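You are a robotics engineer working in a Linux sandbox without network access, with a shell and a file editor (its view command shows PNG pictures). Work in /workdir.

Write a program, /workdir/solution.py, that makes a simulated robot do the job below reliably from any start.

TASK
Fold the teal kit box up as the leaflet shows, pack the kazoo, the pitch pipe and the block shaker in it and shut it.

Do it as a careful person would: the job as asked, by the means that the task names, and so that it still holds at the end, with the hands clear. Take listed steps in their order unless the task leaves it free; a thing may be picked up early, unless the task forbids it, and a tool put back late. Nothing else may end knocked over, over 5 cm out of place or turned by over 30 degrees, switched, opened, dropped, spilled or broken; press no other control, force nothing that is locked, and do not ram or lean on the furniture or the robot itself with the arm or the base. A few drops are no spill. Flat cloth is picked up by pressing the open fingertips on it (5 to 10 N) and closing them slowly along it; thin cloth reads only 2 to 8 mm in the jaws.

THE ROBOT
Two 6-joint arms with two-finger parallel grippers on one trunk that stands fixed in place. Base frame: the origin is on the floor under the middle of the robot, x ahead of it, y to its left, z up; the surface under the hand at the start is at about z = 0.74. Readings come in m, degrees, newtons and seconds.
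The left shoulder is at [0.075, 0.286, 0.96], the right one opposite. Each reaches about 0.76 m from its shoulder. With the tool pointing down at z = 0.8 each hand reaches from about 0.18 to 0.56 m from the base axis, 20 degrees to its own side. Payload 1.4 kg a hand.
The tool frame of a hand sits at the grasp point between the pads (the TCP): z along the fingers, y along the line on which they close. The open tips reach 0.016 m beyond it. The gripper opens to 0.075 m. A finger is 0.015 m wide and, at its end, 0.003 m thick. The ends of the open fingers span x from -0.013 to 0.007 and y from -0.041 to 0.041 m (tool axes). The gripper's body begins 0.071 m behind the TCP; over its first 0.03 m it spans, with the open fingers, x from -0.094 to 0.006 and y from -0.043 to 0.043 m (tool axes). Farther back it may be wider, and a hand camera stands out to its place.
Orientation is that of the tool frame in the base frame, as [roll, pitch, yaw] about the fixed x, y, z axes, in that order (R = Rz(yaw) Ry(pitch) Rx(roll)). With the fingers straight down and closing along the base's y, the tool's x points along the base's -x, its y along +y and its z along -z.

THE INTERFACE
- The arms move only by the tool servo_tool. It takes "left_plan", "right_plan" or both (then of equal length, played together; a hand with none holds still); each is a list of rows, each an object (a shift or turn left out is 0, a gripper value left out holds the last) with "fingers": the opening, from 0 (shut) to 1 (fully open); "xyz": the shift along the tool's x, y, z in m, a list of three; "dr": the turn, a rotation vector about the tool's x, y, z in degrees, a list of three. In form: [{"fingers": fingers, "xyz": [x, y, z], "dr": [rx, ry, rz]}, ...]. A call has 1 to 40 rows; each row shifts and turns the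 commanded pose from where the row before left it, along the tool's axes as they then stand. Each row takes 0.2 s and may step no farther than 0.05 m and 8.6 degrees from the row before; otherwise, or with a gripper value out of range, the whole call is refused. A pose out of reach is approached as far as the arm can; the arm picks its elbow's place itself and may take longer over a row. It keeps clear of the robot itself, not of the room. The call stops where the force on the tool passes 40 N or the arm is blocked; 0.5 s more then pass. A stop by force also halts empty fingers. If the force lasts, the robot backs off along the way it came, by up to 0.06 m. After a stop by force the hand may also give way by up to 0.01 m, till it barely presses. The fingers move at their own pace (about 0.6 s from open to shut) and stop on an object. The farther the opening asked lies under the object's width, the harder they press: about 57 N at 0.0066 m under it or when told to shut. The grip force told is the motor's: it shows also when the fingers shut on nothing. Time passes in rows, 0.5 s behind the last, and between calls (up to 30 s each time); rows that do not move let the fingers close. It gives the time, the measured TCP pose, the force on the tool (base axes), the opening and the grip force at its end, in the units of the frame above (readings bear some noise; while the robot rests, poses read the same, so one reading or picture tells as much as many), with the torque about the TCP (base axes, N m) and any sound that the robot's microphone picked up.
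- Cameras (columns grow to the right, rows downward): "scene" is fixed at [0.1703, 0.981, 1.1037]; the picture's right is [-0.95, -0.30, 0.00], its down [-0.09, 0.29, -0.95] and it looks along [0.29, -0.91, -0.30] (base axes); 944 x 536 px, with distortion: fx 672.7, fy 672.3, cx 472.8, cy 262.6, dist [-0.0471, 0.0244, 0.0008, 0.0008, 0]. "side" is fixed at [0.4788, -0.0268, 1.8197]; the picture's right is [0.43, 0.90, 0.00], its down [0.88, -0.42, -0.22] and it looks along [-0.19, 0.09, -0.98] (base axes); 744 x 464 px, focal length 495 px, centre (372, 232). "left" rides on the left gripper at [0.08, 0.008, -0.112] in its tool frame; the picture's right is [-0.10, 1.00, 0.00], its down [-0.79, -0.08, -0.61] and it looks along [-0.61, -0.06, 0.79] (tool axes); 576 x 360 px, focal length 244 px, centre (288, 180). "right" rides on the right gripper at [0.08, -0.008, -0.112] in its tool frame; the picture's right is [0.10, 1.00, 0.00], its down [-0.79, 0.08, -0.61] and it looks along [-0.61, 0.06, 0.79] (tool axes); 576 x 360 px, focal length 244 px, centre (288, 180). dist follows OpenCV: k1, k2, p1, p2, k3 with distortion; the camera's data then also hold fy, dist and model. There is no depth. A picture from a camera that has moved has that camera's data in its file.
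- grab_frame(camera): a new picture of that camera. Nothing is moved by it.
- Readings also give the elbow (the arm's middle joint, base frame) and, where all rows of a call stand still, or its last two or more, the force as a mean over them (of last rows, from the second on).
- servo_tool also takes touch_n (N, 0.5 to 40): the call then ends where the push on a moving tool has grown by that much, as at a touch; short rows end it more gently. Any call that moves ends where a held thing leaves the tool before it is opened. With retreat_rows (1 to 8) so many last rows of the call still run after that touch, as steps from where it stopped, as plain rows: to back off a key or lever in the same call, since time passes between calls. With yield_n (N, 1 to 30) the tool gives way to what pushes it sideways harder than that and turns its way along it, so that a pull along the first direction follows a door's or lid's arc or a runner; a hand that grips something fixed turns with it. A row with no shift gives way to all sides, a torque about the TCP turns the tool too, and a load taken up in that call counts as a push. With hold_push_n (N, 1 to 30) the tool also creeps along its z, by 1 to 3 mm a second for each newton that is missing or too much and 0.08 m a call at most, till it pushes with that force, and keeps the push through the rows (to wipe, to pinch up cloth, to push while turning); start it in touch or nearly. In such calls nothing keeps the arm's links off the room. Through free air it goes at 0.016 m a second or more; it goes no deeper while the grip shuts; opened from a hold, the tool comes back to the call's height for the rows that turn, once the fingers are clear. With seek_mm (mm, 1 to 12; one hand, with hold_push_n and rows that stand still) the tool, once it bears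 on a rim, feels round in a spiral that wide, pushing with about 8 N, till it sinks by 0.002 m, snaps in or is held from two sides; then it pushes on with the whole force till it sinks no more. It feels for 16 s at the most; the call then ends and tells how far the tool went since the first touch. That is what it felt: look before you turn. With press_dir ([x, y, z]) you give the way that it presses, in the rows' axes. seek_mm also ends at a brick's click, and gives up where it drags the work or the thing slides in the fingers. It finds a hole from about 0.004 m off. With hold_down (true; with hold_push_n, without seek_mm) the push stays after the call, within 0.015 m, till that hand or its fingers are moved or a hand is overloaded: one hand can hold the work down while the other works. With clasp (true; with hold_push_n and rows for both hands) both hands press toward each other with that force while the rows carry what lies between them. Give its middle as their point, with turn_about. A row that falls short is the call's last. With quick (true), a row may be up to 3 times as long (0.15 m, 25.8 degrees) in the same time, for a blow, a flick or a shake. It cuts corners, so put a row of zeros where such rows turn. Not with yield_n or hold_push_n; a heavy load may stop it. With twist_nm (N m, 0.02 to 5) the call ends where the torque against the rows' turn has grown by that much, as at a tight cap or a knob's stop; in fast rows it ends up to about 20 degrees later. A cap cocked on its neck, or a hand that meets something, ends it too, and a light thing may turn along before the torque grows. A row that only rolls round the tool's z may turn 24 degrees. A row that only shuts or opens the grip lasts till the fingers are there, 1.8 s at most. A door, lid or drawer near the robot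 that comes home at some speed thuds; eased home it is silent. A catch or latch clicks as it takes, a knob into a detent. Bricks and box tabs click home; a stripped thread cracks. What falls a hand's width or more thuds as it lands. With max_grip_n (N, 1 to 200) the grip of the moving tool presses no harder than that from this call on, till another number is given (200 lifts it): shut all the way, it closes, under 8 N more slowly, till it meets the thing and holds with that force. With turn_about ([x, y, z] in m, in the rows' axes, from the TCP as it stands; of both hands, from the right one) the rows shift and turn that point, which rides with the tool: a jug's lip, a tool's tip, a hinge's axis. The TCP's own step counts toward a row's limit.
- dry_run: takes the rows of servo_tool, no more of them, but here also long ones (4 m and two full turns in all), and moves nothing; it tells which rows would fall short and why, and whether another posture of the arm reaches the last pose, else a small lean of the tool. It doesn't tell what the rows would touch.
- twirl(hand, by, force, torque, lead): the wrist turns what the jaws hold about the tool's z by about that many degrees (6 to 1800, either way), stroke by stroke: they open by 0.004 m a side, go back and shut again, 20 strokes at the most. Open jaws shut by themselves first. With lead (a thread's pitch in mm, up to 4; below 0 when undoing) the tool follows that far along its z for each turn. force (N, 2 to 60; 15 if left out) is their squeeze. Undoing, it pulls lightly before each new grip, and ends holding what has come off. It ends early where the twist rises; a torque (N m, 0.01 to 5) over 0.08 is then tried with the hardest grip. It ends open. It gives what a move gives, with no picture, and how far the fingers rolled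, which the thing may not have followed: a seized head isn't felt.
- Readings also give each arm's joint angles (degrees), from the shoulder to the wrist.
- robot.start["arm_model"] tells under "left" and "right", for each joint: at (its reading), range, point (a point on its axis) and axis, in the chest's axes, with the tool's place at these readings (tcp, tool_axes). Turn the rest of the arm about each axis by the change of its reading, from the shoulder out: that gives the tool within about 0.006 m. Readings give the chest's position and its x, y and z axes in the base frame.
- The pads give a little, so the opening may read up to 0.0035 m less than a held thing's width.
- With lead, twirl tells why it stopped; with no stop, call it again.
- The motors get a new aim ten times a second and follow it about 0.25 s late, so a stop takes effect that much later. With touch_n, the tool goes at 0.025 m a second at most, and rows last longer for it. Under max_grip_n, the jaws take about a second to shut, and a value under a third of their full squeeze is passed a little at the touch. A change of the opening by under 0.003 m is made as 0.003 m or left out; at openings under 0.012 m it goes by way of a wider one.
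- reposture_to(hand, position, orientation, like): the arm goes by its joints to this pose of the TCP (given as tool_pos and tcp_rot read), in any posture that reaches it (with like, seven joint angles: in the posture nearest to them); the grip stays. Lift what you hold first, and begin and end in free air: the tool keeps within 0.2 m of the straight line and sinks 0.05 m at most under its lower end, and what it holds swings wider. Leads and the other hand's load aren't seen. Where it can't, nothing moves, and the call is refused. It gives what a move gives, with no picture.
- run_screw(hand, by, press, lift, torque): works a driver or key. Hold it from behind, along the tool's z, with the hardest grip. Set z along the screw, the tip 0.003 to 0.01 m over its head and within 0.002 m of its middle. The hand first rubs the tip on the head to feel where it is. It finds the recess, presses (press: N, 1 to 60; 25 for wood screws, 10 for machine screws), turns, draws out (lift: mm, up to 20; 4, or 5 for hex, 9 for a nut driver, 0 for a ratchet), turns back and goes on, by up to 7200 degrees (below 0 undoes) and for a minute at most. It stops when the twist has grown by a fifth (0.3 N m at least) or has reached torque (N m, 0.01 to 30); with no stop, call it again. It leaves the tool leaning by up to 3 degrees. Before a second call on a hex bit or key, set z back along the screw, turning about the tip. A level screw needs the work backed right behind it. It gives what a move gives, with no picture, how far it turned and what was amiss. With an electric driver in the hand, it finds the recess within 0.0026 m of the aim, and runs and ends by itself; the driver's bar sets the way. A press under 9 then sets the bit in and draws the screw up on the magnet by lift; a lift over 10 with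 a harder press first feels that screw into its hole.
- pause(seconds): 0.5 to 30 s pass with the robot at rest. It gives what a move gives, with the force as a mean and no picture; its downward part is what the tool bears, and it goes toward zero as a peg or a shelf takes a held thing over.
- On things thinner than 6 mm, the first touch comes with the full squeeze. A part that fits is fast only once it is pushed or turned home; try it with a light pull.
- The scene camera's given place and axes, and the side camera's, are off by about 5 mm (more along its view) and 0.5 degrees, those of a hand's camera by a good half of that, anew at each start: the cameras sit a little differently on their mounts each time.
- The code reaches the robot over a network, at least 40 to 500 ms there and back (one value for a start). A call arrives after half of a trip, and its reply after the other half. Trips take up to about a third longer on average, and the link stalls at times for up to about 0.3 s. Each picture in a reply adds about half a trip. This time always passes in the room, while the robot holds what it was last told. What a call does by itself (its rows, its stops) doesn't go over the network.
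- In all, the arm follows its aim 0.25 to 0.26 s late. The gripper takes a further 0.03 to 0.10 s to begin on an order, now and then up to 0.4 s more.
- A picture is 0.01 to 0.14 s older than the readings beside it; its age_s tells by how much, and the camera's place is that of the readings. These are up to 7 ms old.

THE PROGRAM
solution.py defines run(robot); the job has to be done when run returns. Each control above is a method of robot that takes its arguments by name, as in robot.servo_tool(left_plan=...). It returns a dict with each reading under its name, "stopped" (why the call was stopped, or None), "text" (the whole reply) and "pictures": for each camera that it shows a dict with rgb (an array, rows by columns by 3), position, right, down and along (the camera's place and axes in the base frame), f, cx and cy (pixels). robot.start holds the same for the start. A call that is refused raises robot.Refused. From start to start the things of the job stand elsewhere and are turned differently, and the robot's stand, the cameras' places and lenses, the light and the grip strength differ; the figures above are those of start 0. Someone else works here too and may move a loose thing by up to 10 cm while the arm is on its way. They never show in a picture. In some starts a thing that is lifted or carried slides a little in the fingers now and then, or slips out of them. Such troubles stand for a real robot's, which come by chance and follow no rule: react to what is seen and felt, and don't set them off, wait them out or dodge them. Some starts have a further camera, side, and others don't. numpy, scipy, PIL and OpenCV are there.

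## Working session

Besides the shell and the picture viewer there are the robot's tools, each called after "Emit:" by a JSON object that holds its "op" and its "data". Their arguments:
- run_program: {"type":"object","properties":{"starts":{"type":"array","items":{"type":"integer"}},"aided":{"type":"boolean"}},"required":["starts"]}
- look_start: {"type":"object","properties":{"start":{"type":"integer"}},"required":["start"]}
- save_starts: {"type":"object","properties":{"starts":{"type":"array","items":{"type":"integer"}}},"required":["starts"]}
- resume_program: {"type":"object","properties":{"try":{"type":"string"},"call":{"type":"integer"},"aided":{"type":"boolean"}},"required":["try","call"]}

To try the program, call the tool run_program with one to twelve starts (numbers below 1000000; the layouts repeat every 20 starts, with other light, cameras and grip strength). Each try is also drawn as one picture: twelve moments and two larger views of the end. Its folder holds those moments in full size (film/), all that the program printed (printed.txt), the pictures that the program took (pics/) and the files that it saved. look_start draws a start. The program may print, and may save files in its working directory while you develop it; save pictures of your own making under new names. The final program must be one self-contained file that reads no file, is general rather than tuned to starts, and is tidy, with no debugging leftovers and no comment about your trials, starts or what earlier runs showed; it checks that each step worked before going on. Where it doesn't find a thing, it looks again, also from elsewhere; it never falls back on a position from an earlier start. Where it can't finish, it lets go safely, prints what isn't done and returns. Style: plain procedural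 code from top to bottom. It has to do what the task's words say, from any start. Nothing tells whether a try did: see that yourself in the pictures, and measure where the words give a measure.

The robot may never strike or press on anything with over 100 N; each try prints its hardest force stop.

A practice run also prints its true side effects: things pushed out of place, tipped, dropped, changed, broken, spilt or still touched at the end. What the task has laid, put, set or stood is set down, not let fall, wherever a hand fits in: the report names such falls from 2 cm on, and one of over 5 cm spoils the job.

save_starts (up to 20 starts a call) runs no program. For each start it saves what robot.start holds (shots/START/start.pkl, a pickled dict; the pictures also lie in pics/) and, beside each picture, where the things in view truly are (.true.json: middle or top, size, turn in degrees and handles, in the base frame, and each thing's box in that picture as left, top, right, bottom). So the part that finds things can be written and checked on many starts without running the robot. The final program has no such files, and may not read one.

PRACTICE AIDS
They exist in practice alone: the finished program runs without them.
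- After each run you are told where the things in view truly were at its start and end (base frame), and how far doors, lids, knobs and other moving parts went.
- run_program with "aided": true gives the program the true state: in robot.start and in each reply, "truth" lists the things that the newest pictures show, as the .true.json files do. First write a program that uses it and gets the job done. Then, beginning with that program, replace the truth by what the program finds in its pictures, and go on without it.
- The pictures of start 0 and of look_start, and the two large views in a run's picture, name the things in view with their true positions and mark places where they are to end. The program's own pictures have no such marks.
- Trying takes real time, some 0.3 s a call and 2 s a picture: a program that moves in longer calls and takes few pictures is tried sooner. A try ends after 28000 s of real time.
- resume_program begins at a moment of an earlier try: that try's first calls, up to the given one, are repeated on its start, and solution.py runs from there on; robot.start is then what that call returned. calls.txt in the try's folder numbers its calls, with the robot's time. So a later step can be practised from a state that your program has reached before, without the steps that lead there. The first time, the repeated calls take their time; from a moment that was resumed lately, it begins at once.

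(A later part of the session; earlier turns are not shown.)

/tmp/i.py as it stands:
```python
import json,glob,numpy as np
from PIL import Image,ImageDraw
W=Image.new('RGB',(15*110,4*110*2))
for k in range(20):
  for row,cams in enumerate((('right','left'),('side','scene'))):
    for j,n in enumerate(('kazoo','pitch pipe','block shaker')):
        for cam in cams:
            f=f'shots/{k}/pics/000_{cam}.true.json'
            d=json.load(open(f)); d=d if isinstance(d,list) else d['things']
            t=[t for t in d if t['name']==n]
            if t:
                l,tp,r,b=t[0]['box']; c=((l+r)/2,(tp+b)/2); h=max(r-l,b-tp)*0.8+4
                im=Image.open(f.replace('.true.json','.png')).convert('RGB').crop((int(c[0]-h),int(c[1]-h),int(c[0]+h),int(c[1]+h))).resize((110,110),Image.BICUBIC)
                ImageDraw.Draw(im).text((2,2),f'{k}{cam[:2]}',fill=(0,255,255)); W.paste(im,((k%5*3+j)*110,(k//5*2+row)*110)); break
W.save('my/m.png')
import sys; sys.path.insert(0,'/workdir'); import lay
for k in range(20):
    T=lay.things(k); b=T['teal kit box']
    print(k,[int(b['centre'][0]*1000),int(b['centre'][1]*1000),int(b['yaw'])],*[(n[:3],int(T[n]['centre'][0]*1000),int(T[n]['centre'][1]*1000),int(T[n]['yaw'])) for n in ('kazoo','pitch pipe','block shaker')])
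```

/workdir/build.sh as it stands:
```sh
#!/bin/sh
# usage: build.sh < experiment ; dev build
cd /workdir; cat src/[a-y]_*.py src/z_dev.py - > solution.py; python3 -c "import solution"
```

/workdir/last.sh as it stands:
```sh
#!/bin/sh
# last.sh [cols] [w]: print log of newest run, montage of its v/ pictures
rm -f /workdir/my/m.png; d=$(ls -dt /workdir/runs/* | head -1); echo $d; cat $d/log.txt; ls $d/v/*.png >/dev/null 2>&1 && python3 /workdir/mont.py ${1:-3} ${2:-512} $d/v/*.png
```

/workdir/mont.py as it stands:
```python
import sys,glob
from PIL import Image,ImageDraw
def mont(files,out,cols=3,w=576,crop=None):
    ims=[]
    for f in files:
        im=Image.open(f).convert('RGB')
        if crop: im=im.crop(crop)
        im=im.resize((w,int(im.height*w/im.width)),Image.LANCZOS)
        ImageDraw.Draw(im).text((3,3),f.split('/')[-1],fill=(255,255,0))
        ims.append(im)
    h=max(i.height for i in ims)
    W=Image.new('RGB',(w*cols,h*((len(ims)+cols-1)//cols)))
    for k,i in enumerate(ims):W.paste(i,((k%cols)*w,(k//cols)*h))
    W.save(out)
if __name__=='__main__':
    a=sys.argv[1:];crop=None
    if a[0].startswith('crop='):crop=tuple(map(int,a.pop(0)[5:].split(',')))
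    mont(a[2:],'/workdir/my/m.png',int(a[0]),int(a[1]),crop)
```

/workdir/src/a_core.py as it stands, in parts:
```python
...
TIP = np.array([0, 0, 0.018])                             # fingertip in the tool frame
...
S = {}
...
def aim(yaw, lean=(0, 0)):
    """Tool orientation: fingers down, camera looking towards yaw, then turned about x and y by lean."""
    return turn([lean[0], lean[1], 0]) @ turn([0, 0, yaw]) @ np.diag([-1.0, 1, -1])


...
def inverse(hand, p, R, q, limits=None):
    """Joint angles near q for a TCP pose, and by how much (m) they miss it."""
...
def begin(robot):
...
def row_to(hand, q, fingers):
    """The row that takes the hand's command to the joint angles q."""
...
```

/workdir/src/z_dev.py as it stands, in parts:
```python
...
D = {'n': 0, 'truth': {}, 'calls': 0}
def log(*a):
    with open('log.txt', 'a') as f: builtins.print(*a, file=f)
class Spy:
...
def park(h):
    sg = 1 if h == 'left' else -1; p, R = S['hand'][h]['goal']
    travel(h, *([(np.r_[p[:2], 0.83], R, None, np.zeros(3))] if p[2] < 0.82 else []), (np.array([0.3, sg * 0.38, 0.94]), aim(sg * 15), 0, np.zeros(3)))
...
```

View /workdir/my/m.png

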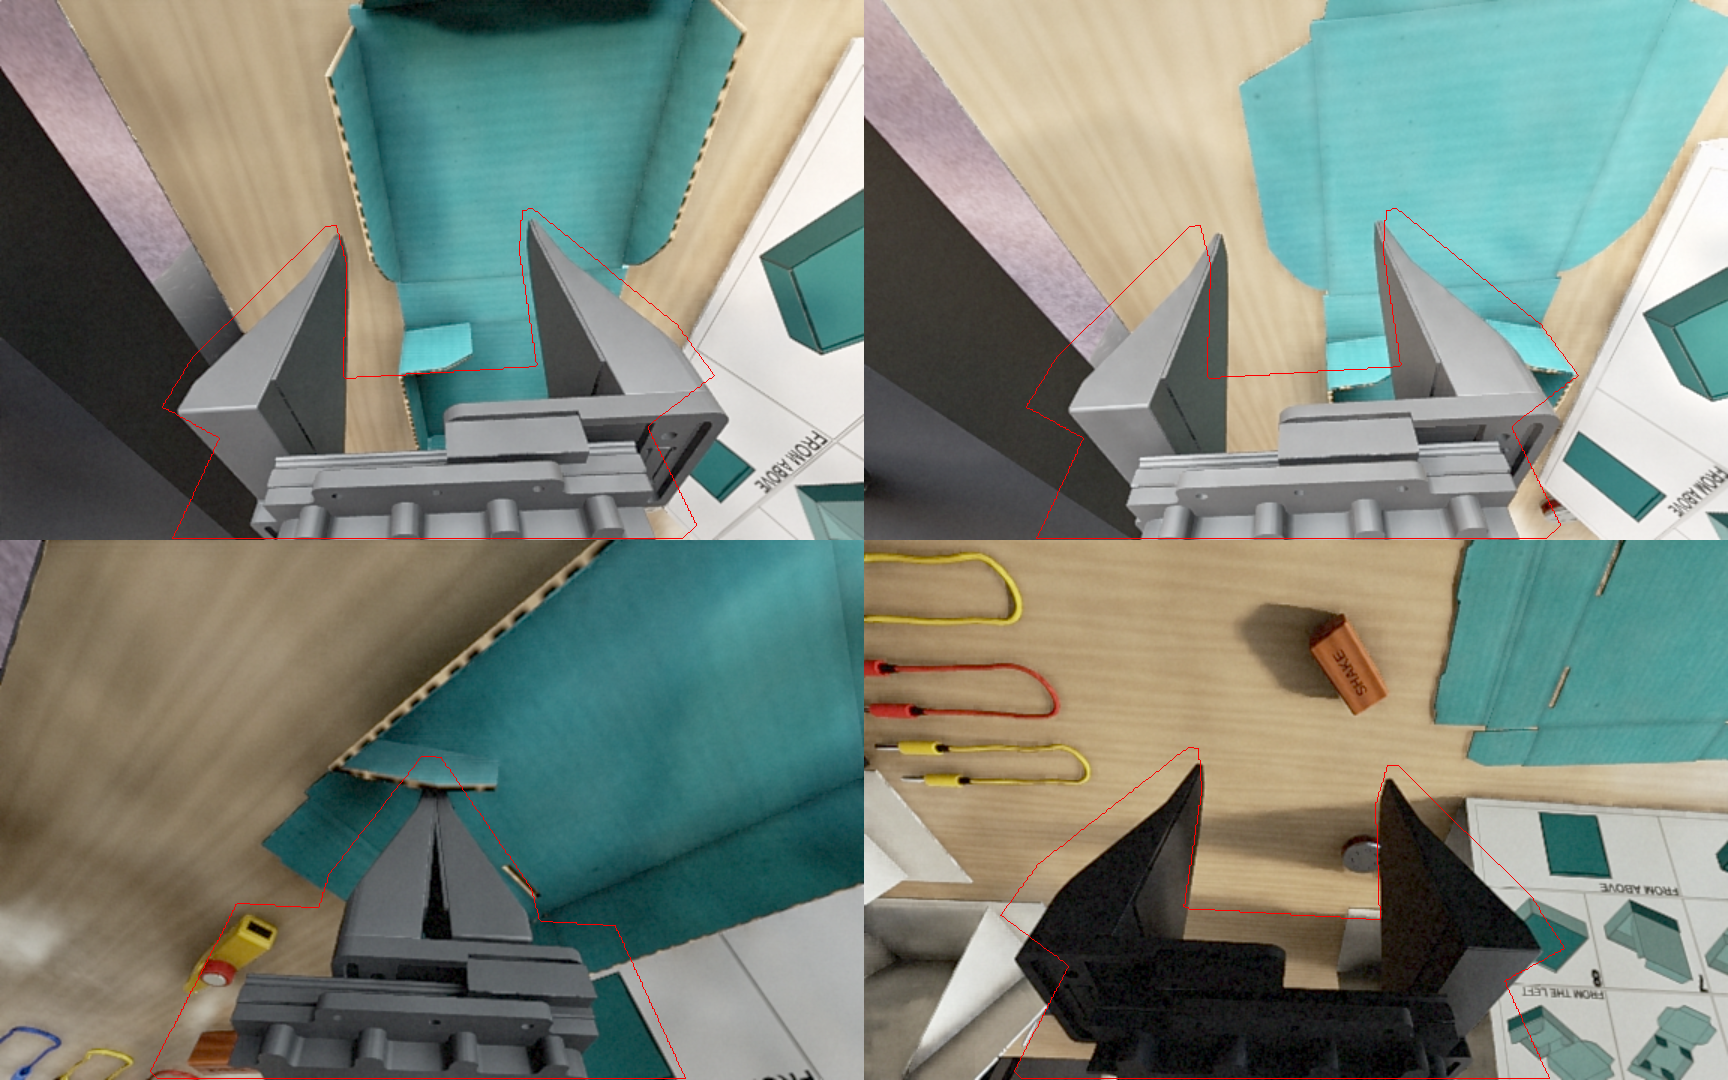

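View /workdir/my/top.png

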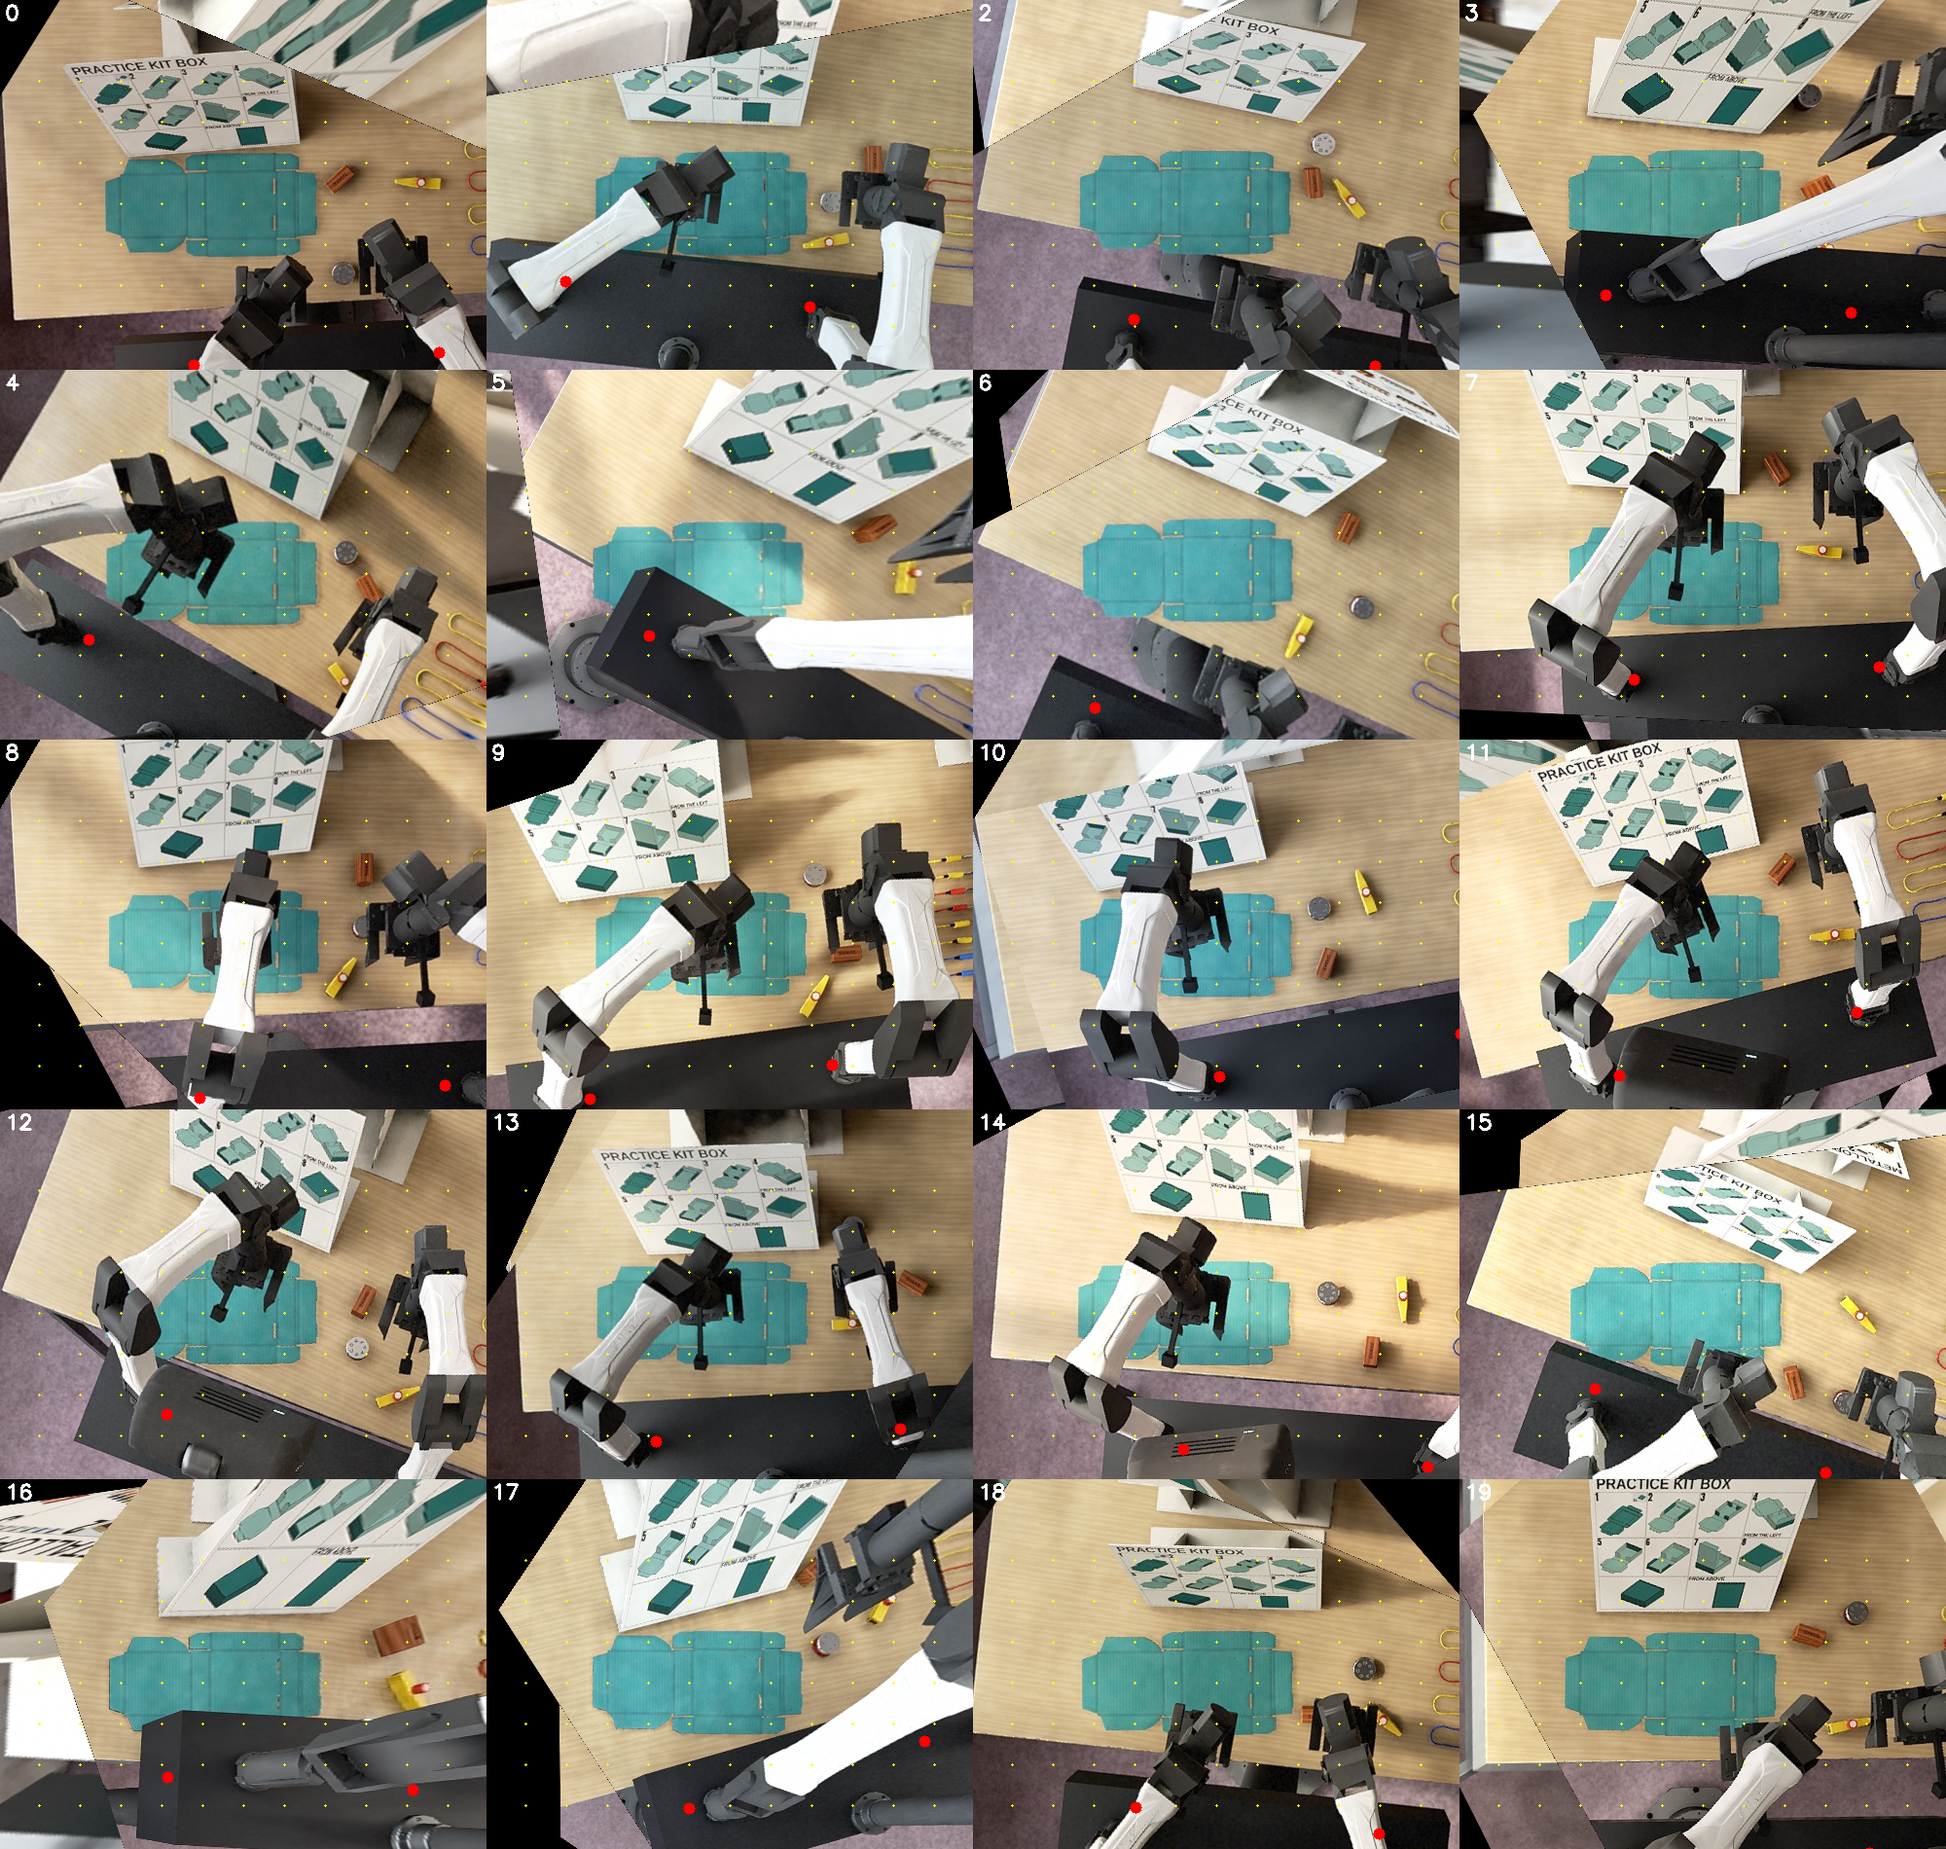

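```bash
cd /workdir && sed -i "s/if t\['name'\]==n\]/if t['name']==n and 'box' in t]/" /tmp/i.py && python3 /tmp/i.py
```

```text
0 [450, 160, -3] ('kaz', 480, -272, -97) ('pit', 270, -79, 146) ('blo', 498, -82, 129)
1 [292, -78, 6] ('kaz', 223, -314, -73) ('pit', 320, -317, 89) ('blo', 429, -406, 8)
2 [378, 158, 11] ('kaz', 453, -155, -132) ('pit', 569, -71, 15) ('blo', 473, -63, 17)
3 [302, 80, 4] ('kaz', 207, -195, -138) ('pit', 566, -137, -70) ('blo', 337, -183, -142)
4 [391, 55, 30] ('kaz', 284, -300, 66) ('pit', 558, -140, 61) ('blo', 508, -235, 60)
5 [290, 202, 29] ('kaz', 502, -173, -157) ('pit', 234, -122, 150) ('blo', 548, -45, -26)
6 [482, 163, 24] ('kaz', 415, -81, -4) ('pit', 545, -192, -105) ('blo', 706, -77, 180)
7 [311, 119, -3] ('kaz', 350, -164, -100) ('pit', 553, -202, 152) ('blo', 551, -72, -151)
8 [433, 174, -3] ('kaz', 333, -59, 142) ('pit', 452, -118, -1) ('blo', 588, -124, -3)
9 [392, -92, -8] ('kaz', 240, -278, 141) ('pit', 529, -315, 5) ('blo', 327, -362, -92)
10 [384, 251, -10] ('kaz', 447, -129, -170) ('pit', 426, -13, -10) ('blo', 290, -6, 150)
11 [321, 20, -15] ('kaz', 266, -290, -101) ('pit', 479, -306, 161) ('blo', 452, -212, -53)
12 [360, 215, 21] ('kaz', 305, -216, 131) ('pit', 376, -81, 48) ('blo', 485, -54, -6)
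13 [365, 103, -3] ('kaz', 323, -196, 91) ('pit', 555, -205, 166) ('blo', 412, -341, -123)
14 [400, 243, 4] ('kaz', 466, -213, 8) ('pit', 467, -30, -28) ('blo', 332, -147, -2)
15 [326, 117, 20] ('kaz', 452, -233, 64) ('pit', 243, -270, 179) ('blo', 248, -138, -145)
16 [302, 129, 3] ('kaz', 296, -254, 32) ('pit', 200, -140, -154) ('blo', 425, -207, 19)
17 [330, 119, -16] ('kaz', 412, -300, 136) ('pit', 351, -132, -118) ('blo', 535, -151, -61)
18 [386, 136, 6] ('kaz', 342, -276, 56) ('pit', 460, -216, 15) ('blo', 340, -111, 96)
19 [486, 101, -1] ('kaz', 383, -263, 102) ('pit', 653, -277, 177) ('blo', 598, -159, 72)
```

View /workdir/my/m.png

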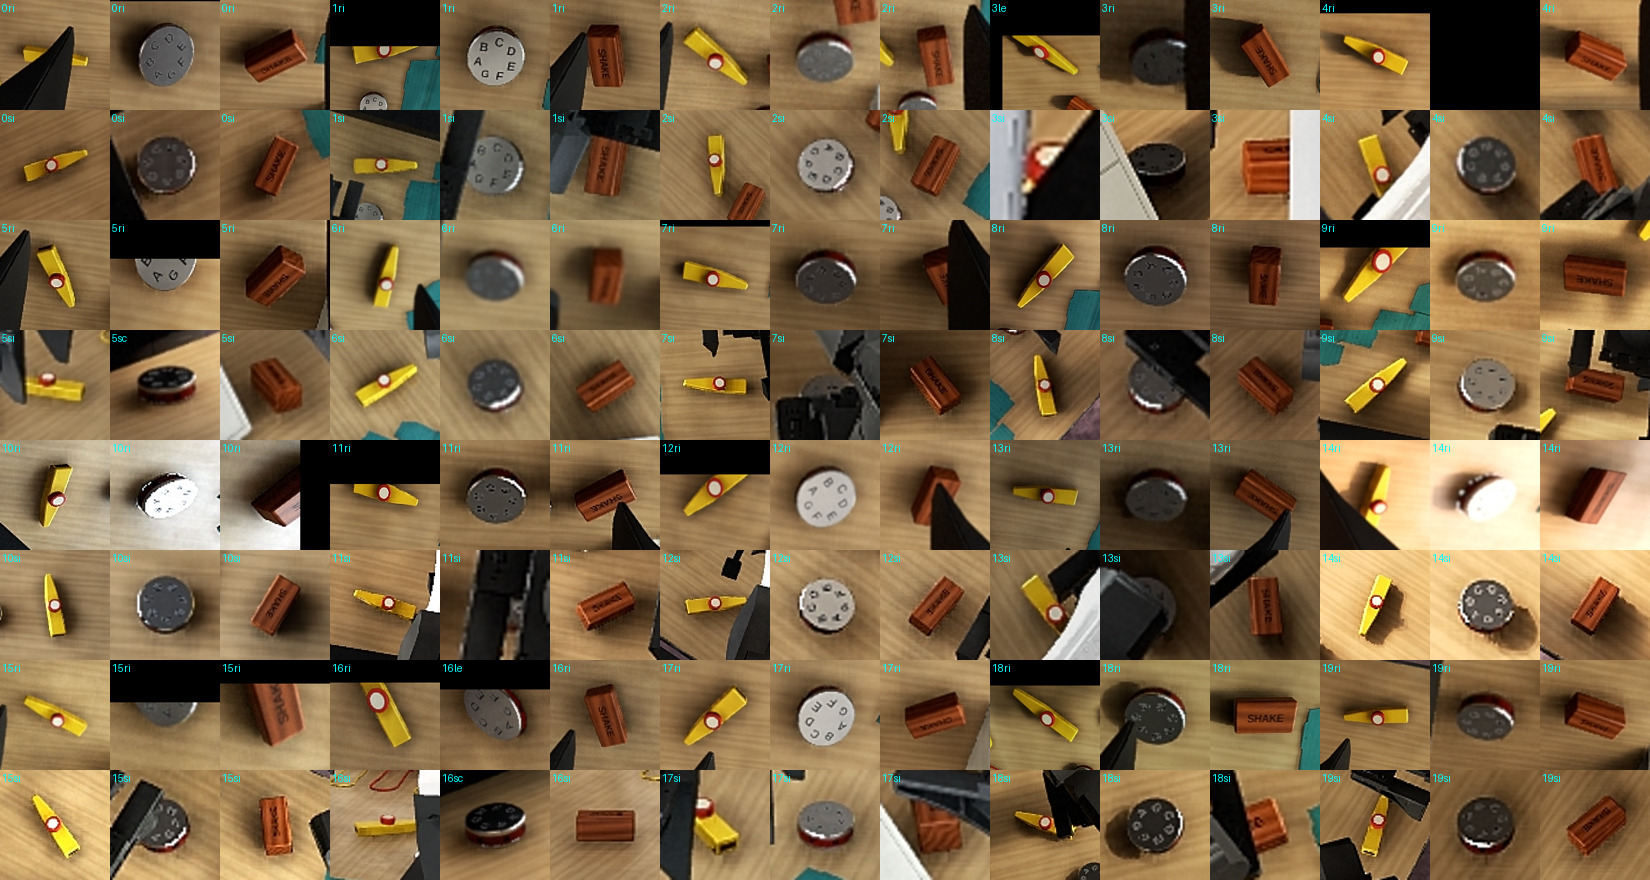

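```bash
cd /workdir && cat > exp.py <<'EOF'
def exp(robot):
    begin(Spy(robot)); park('right'); park('left')
    def probe(h, p, R):
        st = S['hand'][h]; keep_ = dict(st); q0 = st['q']
        qa, m1 = inverse(h, p + [0, 0, 0.08] - R @ TIP, R, q0); qb, m2 = inverse(h, p - R @ TIP, R, qa)
        if max(m1, m2) > 0.002: return 'k'
        rows = [row_to(h, q0 + (qa - q0) * s, 75) for s in np.linspace(.125, 1, 8)] + [row_to(h, qa + (qb - qa) * s, 75) for s in (.5, 1)]
        st.update(keep_)
        r = S['robot'].dry_run(**{h + '_plan': rows}); t = r['text'] if isinstance(r, dict) else str(r)
        D.setdefault('texts', {}).setdefault(re.sub(r'[-\d.]+', '#', t)[:150], t)
        return 'B' if 'body' in t else 'A' if 'other arm' in t else 'x' if 'short' in t and 'no row' not in t.lower() else '.'
    xs = (0.17, 0.19, 0.21, 0.23, 0.25, 0.27)
    for yaw, lean in ((-90, (0, 0)), (-90, (25, 0)), (0, (0, 0))):
        log('left', yaw, lean)
        for y in (0.05, 0.1, 0.15, 0.2, 0.25, 0.3): log('  ', y, ''.join(probe('left', np.array([x, y, 0.74]), aim(yaw, lean)) for x in xs))
    for yaw, lean in ((90, (0, 0)), (90, (20, 0)), (45, (0, 0)), (0, (0, 0)), (-70, (0, 0))):
        log('right', yaw, lean)
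        for y in (-0.14, -0.2, -0.3): log('  ', y, ''.join(probe('right', np.array([x, y, 0.743]), aim(yaw, lean)) for x in xs))
    for t in list(D['texts'].values())[:6]: log(t[:500])
EOF
./build.sh < exp.py
```

```text
(no output)
```

Emit:
{"op": "run_program", "data": {"starts": [3], "aided": true}}

```text
start 3: the program ran to its end; ended at 28 s after 200 calls; force stops 0; side effects: none; picture: runs/053_start3/film.png
truly, at the start (base frame, m): teal kit box middle [0.302, 0.08, 0.741], turned 4.0 degrees; kazoo middle [0.207, -0.195, 0.753], turned -138.0 degrees; teal kit box inside top [0.302, 0.082, 0.743], turned 4.0 degrees; pitch pipe middle [0.566, -0.137, 0.749], turned -70.0 degrees; block shaker middle [0.337, -0.183, 0.755], turned -142.0 degrees; teal kit box left side middle [0.199, 0.072, 0.741], turned to 0.0 degrees (shut 90.0, open 0.0); teal kit box inner wall middle [0.315, -0.08, 0.741], turned to 0.0 degrees (shut 90.0, open 0.0); teal kit box front wall middle [0.311, -0.029, 0.741], turned to -0.0 degrees (shut 90.0, open 0.0); teal kit box left front ear middle [0.207, -0.039, 0.741], turned to -0.0 degrees (shut 90.0, open 0.0); teal kit box wall top middle [0.313, -0.055, 0.741], turned to -0.0 degrees (shut 90.0, open 0.0); teal kit box back wall middle [0.294, 0.189, 0.741], turned to -0.0 degrees (shut 90.0, open 0.0); teal kit box left back ear middle [0.191, 0.181, 0.741], turned to 0.0 degrees (shut 90.0, open 0.0); teal kit box right side middle [0.406, 0.088, 0.741], turned to 0.0 degrees (shut 90.0, open 0.0); teal kit box right front ear middle [0.415, -0.023, 0.741], turned to -0.0 degrees (shut 90.0, open 0.0); teal kit box right back ear middle [0.398, 0.196, 0.741], turned to 0.0 degrees (shut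 90.0, open 0.0); teal kit box lid middle [0.286, 0.293, 0.741], turned to 0.0 degrees (shut 90.0, open 0.0)
truly, at the end (base frame, m): teal kit box middle [0.302, 0.08, 0.741], turned 4.0 degrees; kazoo middle [0.207, -0.195, 0.753], turned -138.0 degrees; teal kit box inside top [0.302, 0.082, 0.743], turned 4.0 degrees; pitch pipe middle [0.566, -0.137, 0.749], turned -70.0 degrees; block shaker middle [0.337, -0.183, 0.755], turned -142.0 degrees; teal kit box lid flap middle [0.279, 0.392, 0.741], turned to 0.0 degrees (shut 90.0, open 0.0); teal kit box lid middle [0.286, 0.293, 0.741], turned to 0.0 degrees (shut 90.0, open 0.0); teal kit box right lid wing middle [0.38, 0.303, 0.741], turned to 0.0 degrees (shut 90.0, open 0.0); yellow patch lead middle [0.295, -0.507, 0.743]; red patch lead middle [0.375, -0.507, 0.743]; blue patch lead middle [0.215, -0.507, 0.743]; teal kit box left lid wing middle [0.192, 0.289, 0.741], turned to 0.0 degrees (shut 90.0, open 0.0); yellow patch lead middle [0.455, -0.507, 0.743]; teal kit box back wall middle [0.294, 0.189, 0.741], turned to -0.0 degrees (shut 90.0, open 0.0); teal kit box right back ear middle [0.398, 0.196, 0.741], turned to 0.0 degrees (shut 90.0, open 0.0); yellow patch plug middle [0.315, -0.612, 0.747], turned 14.0 degrees
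truly, parts that move: teal kit box left side turns from 90 (shut) to 0 (open) degrees: 0 at the start, 0 to 0 on the way, 0 at the end; teal kit box inner wall turns from 90 (shut) to 0 (open) degrees: 0 at the start, 0 to 0 on the way, 0 at the end; teal kit box front wall turns from 90 (shut) to 0 (open) degrees: -0 at the start, -0 to -0 on the way, -0 at the end; teal kit box left front ear turns from 90 (shut) to 0 (open) degrees: -0 at the start, -0 to -0 on the way, -0 at the end; teal kit box wall top turns from 90 (shut) to 0 (open) degrees: -0 at the start, -0 to -0 on the way, -0 at the end; teal kit box back wall turns from 90 (shut) to 0 (open) degrees: -0 at the start, -0 to -0 on the way, -0 at the end; teal kit box left back ear turns from 90 (shut) to 0 (open) degrees: 0 at the start, 0 to 0 on the way, 0 at the end; teal kit box right side turns from 90 (shut) to 0 (open) degrees: 0 at the start, 0 to 0 on the way, 0 at the end
```

```bash
cd /workdir && ./last.sh | cut -c1-520
```

```text
/workdir/runs/053_start3
   resync right [-0.6 -0.7 -0.5] [-0.3  0.   0.4]
   resync left [-0.5  0.3 -0.3] [-0.2  0.2 -0.3]
left -90 (0, 0)
   0.05 BB....
   0.1 BB....
   0.15 BB....
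   0.2 BB....
   0.25 BB....
   0.3 BB....
left -90 (25, 0)
   0.05 BB....
   0.1 BB....
   0.15 BB....
   0.2 BB....
   0.25 BB....
   0.3 BB....
left 0 (0, 0)
   0.05 ......
   0.1 ......
   0.15 ......
   0.2 B.....
   0.25 BBB...
   0.3 BBB...
right 90 (0, 0)
   -0.14 BB....
   -0.2 BB....
   -0.3 BB....
right 90 (20, 0)
   -0.14 BB....
   -0.2 BB....
   -0.3 BB....
right 45 (0, 0)
   -0.14 BB....
   -0.2 BB....
   -0.3 BB....
right 0 (0, 0)
   -0.14 ......
   -0.2 B.....
   -0.3 BBB...
right -70 (0, 0)
   -0.14 BB....
   -0.2 BB....
   -0.3 BB....
left hand would fall short: row 9, 10 (row 9: the arm would meet the robot's body; short by 0.041 m and 1.0 degrees; no clear posture reaches the last pose from here; it does with the tool turned by [0.0, 30.0, 0.0] degrees about the base axes)
left hand would fall short: row 10 (row 10: the arm would meet the robot's body; short by 0.039 m and 0.0 degrees; no clear posture reaches the last pose from here; it does with the tool turned by [0.0, 15.0, 0.0] degrees about the base axes)
every row is in reach
left hand would fall short: row 8, 9, 10 (row 8: the arm would meet the robot's body; short by 0.003 m and 2.0 degrees; no clear posture reaches the last pose from here; it does with the tool turned by [0.0, 30.0, 0.0] degrees about the base axes)
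left hand would fall short: row 7, 8, 9, 10 (row 7: the arm would meet the robot's body; short by 0.029 m and 2.0 degrees; no clear posture reaches the last pose from here; it does with the tool turned by [0.0, 15.0, 0.0] degrees about the base axes)
left hand would fall short: row 8 (row 8: the arm would meet the robot's body; short by 0.01 m and 1.0 degrees; another posture of the arm reaches the last pose)
```

```bash
cd /workdir
ls runs/022_start13 | head -20; for r in 022 028 031 033; do echo "#### $r"; f=$(ls runs/${r}_start13/*.py | head -1); awk '/^def exp\(/{p=1} p' $f | cut -c1-260; done; grep -h "ear" runs/022_start13/log.txt | cut -c1-200 | tail -8;  cut -c1-220 runs/031_start13/log.txt | tail -22; cut -c1-220 runs/033_start13/log.txt | head -12
```

```text
calls.txt
film
film.png
log.txt
pics
printed.txt
solution.py
st_ears.pkl
st_fears.pkl
v
#### 022
def exp(robot):
    restore(robot, '/workdir/runs/020_start13/st_sides.pkl')
    hold_down('left', (0, 120), aim(-10, (-15, 0)))
    for name, yaw in (('near front ear', -45), ('far front ear', -60)):
        fold_ear('right', name, yaw); say(name)
    dump('fears'); lift('left')
    travel('left', at((-20, 160, 110), aim(45), 0))
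    travel('right', at((0, -120, 90), aim(0, (20, 0)), 0))
    hold_down('right', (0, -120), aim(0, (20, 0)))
    for name, yaw in (('near back ear', 50), ('far back ear', 65)):
        fold_ear('left', name, yaw); say(name)
    lift('right'); park('right'); shot('scene', 'ears'); dump('ears')
#### 028
def exp(robot):
    restore(robot, '/workdir/runs/026_start13/st_preroll.pkl'); D['focus'] = -0.08
    pull_front_wall('right'); dump('pulled')
    roll_inner_wall('right')
    lift('left'); shot('scene', 'fw'); dump('front')
#### 031
def exp(robot):
    restore(robot, '/workdir/runs/028_start13/st_pulled.pkl'); D['focus'] = -0.08
    roll_inner_wall('right')
    lift('left'); shot('scene', 'fw'); dump('front')
#### 033
def exp(robot):
    restore(robot, '/workdir/runs/031_start13/st_front.pkl'); D['focus'] = 0.2; S['angles'].update(true_angles())
    park('left')
    R = aim(80)
    travel('right', at((-5, -81, 80), R, 0))
    move(step=5, right=[at((-5, -81, 52), R, 0)]); settle('right')
    move(step=3, right=[at((-5, -81, 46), R, 0), at((-5, -81, 46), R, 0, (0, 0, -15))], rest=2); say('press', ['right'])
    lift('right', 100); say('up'); park('right'); dump('seated')
    travel('left', reachable('left', (0, 200, 150), aim(0), 75)); c = grab('left'); box_may_have_moved(4, 1); log(fit_box(c), S['fit'][2:], S['est'][BOX]); keep(overlay(c, *camera_in_box(c), S['angles']), 'r')
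    for name, yaw in (('near wing', -90), ('far wing', -90), ('lid flap', 0)):
        x, y = FLAPS[name][1]
        travel('left', at((x * 0.7, y - (30 if not x else 0), 80), aim(yaw), 75))
        raise_flap('left', name, yaw)
        shot('scene', name); shot('left', name); dump(name.replace(' ', ''))
[127]    ear far front ear | nS?=74.3 nFE=80.1 BW=0.4 fS=81.5 nBE=-1.1 fFE=132.9 | box [366. 103.  -3.] z1 t0 | r [ 57.  -62.   24.7] g0.0/40 F[-2.8 -4.   0.5]
[130] far front ear | nS?=74.3 nFE=80.1 fS=79.6 nBE=-1.1 fFE=78.7 | box [366. 103.  -3.] z0 t0 | l [ -2.6 123.3   0.4] g0.0/0 F[ 0.6 -1.4 12.2] | r [  52.7 -109.8   74.4] g0.0/40 F[ 1.8  1.6 -1.6]
== state fears after call 130
[144]    ear near back ear | nS=73.0 nFE=80.1 fS=79.6 nBE=139.8 fFE=78.6 | box [366. 103.  -3.] z1 t0 | l [-59.4  67.3  22.6] g0.0/0 F[2.4 0.8 0.5]
[147] near back ear | nS=73.0 nFE=80.1 fS=79.6 nBE=83.3 fFE=78.6 | box [366. 103.  -3.] z1 t0 | l [-58.2 110.   75.3] g0.0/0 F[ 1.1  0.2 -2.3] | r [  -1.9 -124.3   -1.1] g0.0/39 F[ 0.7  0.4 14.9]
[155]    ear far back ear | nS=73.0 nFE=80.0 fS=83.1 nBE=83.2 fFE=78.6 fBE=134.9 L?=-0.7 | box [366. 103.  -3.] z1 t0 | l [61.2 69.4 24.6] g0.0/0 F[-3.2  1.6  1.3]
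[158] far back ear | nS?=73.0 nFE=80.0 fS=78.9 nBE=83.2 fFE=78.6 fBE=79.9 | box [366. 103.  -3.] z1 t0 | l [ 59.2 109.1  73.2] g0.0/0 F[-1.5  0.8 -1.8] | r [  -2.  -124.3   -1.1] g0.0/39 F[ 1.2  0.4 1
== state ears after call 161
[235] (-53, 28, 0, 46, (0, -6)) O [-96.9  37.2] I [-50.5  37.9] g46 lean 1 | nS=91.8 FW=91.0 nFE=108.9 WT=82.9 IW=19.9 fS=90.0 nBE=82.9 fFE=101.1 fBE=71.7 | box [372.  98.  -6.] z0 t0
[236] (-64, 22, 0, 23, (0, -6)) O [-87.5  36.2] I [-61.6  36.4] g26 lean 1 | nS=91.8 FW=90.8 nFE=104.4 WT=66.9 IW=50.9 fS=88.7 nBE=82.9 fFE=96.2 fBE=71.7 | box [372.  98.  -6.] z0 t0
[237] (-64, 20, 0, 34, (0, -6)) O [-95.8  21.1] I [-61.9  21.6] g34 lean 1 | nS=89.9 FW=88.0 nFE=89.9 WT=96.2 IW=44.1 fS=89.9 nBE=82.9 fFE=89.5 fBE=71.7 | box [372.  98.  -6.] z0 t0
[238] (-68, 18, 0, 19, (0, -5)) O [-89.   19.7] I [-69.5  19.6] g20 lean -0 | nS=90.0 FW=88.7 nFE=89.5 WT=97.6 IW=60.3 fS=90.0 nBE=82.9 fFE=89.5 fBE=71.7 | box [372.  98.  -6.] z0 t0
[239] (-68, 17, 0, 29, (0, -4)) O [-92.5  11.5] I [-63.7  12. ] g29 lean 1 | nS=89.9 FW=88.4 nFE=89.5 WT=96.6 IW=56.0 fS=89.9 nBE=82.9 fFE=89.5 fBE=71.7 | box [372.  98.  -6.] z0 t0
[240] (-69, 18, -3, 19, (0, -1)) O [-88.9  12.5] I [-67.1  11.8] g22 lean -2 | nS=89.1 FW=90.5 nFE=90.0 WT=87.8 IW=71.7 fS=89.2 nBE=82.9 fFE=90.0 fBE=71.7 | box [372.  98.  -6.] z1 t0
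== state half after call 240
[241] (-72, 19, -3, 17, (0, 0), 8) O [-89.3  13.4] I [-79.7  12.9] g10 lean -3 | nS=89.1 FW=90.5 nFE=90.0 WT=70.0 IW=110.1 fS=89.1 nBE=82.9 fFE=90.0 fBE=71.7 | box [372.  98.  -6.] z0 t0
[242] (-74, 20, 0, 15, (0, 0), 8) O [-88.7  13.4] I [-79.7  13.3] g9 lean -0 | nS=88.6 FW=90.0 nFE=89.6 WT=70.1 IW=110.0 fS=88.7 nBE=82.9 fFE=89.6 fBE=71.7 | box [372.  98.  -6.] z0 t0
[243] (-75, 21, 5, 13, (0, 0), 6) O [-88.3  13.6] I [-79.   14.2] g9 lean 4 | nS=88.5 FW=90.0 nFE=89.6 WT=68.2 IW=111.8 fS=88.7 nBE=82.9 fFE=89.6 fBE=71.7 | box [372.  98.  -6.] z0 t0
[244] (-76, 21, 10, 12, (0, 0), 6) O [-89.1  13.3] I [-77.4  15.1] g12 lean 9 | nS=88.5 FW=89.9 nFE=89.6 WT=63.0 IW=113.2 fS=88.6 nBE=82.9 fFE=89.6 fBE=71.1 | box [372.  97.  -7.] z0 t0
[245] (-77, 21, 5, 11, (0, 0), 6) O [-89.4  13.1] I [-80.1  13.7] g9 lean 4 | nS=88.5 FW=89.9 nFE=89.6 WT=70.7 IW=109.4 fS=88.6 nBE=82.9 fFE=89.6 fBE=71.0 | box [372.  97.  -7.] z0 t0
[246] (-78, 20, 0, 10, (0, 0), 5) O [-89.2  12.9] I [-80.6  12.8] g9 lean -0 | nS=88.5 FW=90.0 nFE=89.6 WT=73.5 IW=106.8 fS=88.6 nBE=82.9 fFE=89.6 fBE=71.0 | box [372.  97.  -7.] z0 t0
[247] (-78, 19, -4, 10, (0, -3), 5) O [-90.4  12.6] I [-81.1  12. ] g9 lean -4 | nS=88.6 FW=90.6 nFE=90.0 WT=75.9 IW=104.5 fS=88.7 nBE=82.9 fFE=90.0 fBE=71.0 | box [372.  97.  -6.] z0 t0
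[248] squeeze O [-90.5  12.8] I [-81.2  12.1] g9 lean -4 | nS=88.6 FW=90.6 nFE=90.0 WT=76.0 IW=104.4 fS=88.7 nBE=82.9 fFE=90.0 fBE=71.0 | box [372.  97.  -6.] z1 t0
[251] open | nS=88.5 FW=89.6 nFE=89.6 WT=75.6 IW=103.2 fS=88.6 nBE=82.9 fFE=89.6 fBE=71.0 | box [372.  97.  -6.] z0 t0 | r [-17.6 -84.1  14.9] g60.2/0 F[ 0.3  3.9 -0.2]
[253] up | nS=88.5 FW=89.6 nFE=89.6 WT=75.6 IW=103.2 fS=88.6 nBE=82.9 fFE=89.6 fBE=71.0 | box [372.  97.  -6.] z0 t0 | r [-15.1 -84.8  97.1] g60.2/0 F[-0.4 -1.8 -3.1]
== state front after call 255
   SOUND heard: click, click
[262] press | nS=88.7 FW=89.4 nFE=89.6 WT=81.2 IW=97.8 fS=88.7 nBE=82.9 fFE?=89.6 fBE=70.8 | box [372.  97.  -6.] z1 t0 | r [ -4.  -81.1  44.9] g0.0/36 F[ 0.2  0.2 17.1]
[263] up | nS=88.7 FW=89.4 nFE=89.6 WT=81.4 IW=97.6 fS=88.7 nBE=82.9 fFE?=89.6 fBE=70.8 | box [372.  97.  -6.] z1 t0 | l [-104.9  278.3  201.4] g0.0/41 F[ 0.2 -0.6 -1.6] | r [ -3.5 -84.1  96.7] g0.0/36 F[-2.3 -3.1 -1.8]
== state seated after call 264
208 (208, 247, array([-2.4,  1.3,  1.5, -0.4, -0.1,  0.5])) [373.2  89.5  -7.3]
[268] near wing seen -0.8 n134/159 | nS=88.7 FW?=89.4 nFE?=89.6 WT?=81.4 IW?=97.6 fS=88.7 nBE=82.9 fFE?=89.6 fBE=70.8 | box [372.  97.  -6.] z1 t0
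[274]    closed roll -1.6 a 15.9/18 s -1.5 | nS=88.7 FW?=89.4 nFE?=89.6 WT?=81.4 IW?=97.6 fS=88.7 nBE=82.9 fFE?=89.6 fBE=70.8 | box [372.  97.  -6.] z1 t0 | l [-90.6 221.9  -4.2] g52.5/13 F[-1.  -0.2 26.4]
[276]    r32 gNone roll 32.8 a 18.5/18 s -32.4 | nS=88.7 FW?=89.4 nFE?=89.6 WT?=81.4 IW?=97.6 fS=88.7 nBE=82.9 fFE?=89.6 fBE=70.8 | box [372.  97.  -6.] z1 t0 | l [-83.6 223.   11.9] g44.5/0 F[-0.8 -1.4 21.9]
[278] near wing seen -0.0 n137/159 | nS=88.7 FW?=89.4 nFE?=89.6 WT?=81.4 IW?=97.6 fS=88.7 nBE=82.9 fFE?=89.6 fBE=70.8 | box [372.  97.  -7.] z1 t0
[284]    closed roll -1.4 a 11.4/18 s -1.7 | nS=88.7 FW?=89.4 nFE?=89.6 WT?=81.4 IW?=97.6 fS=88.7 nBE=82.9 fFE?=89.6 fBE=70.8 nW=0.3 | box [372.  97.  -7.] z1 t0 | l [-91.5 222.8  -4. ] g48.0/14 F[-4.1 -0.6 27.5]
[286]    r32 gNone roll 33.4 a 18.8/18 s -32.6 | nS=88.7 FW?=89.4 nFE?=89.6 WT?=81.4 IW?=97.6 fS=88.7 nBE=82.9 fFE?=89.6 fBE=70.8 nW=1.1 | box [372.  97.  -7.] z1 t0 | l [-86.1 223.   12.1] g44.8/0 F[-0.5  0.7 21.8]
[288] near wing seen 1.5 n146/165 | nS=88.7 FW?=89.4 nFE?=89.6 WT?=81.4 IW?=97.6 fS=88.7 nBE=82.9 fFE?=89.6 fBE=70.8 nW=1.1 | box [372.  97.  -7.] z1 t0
```

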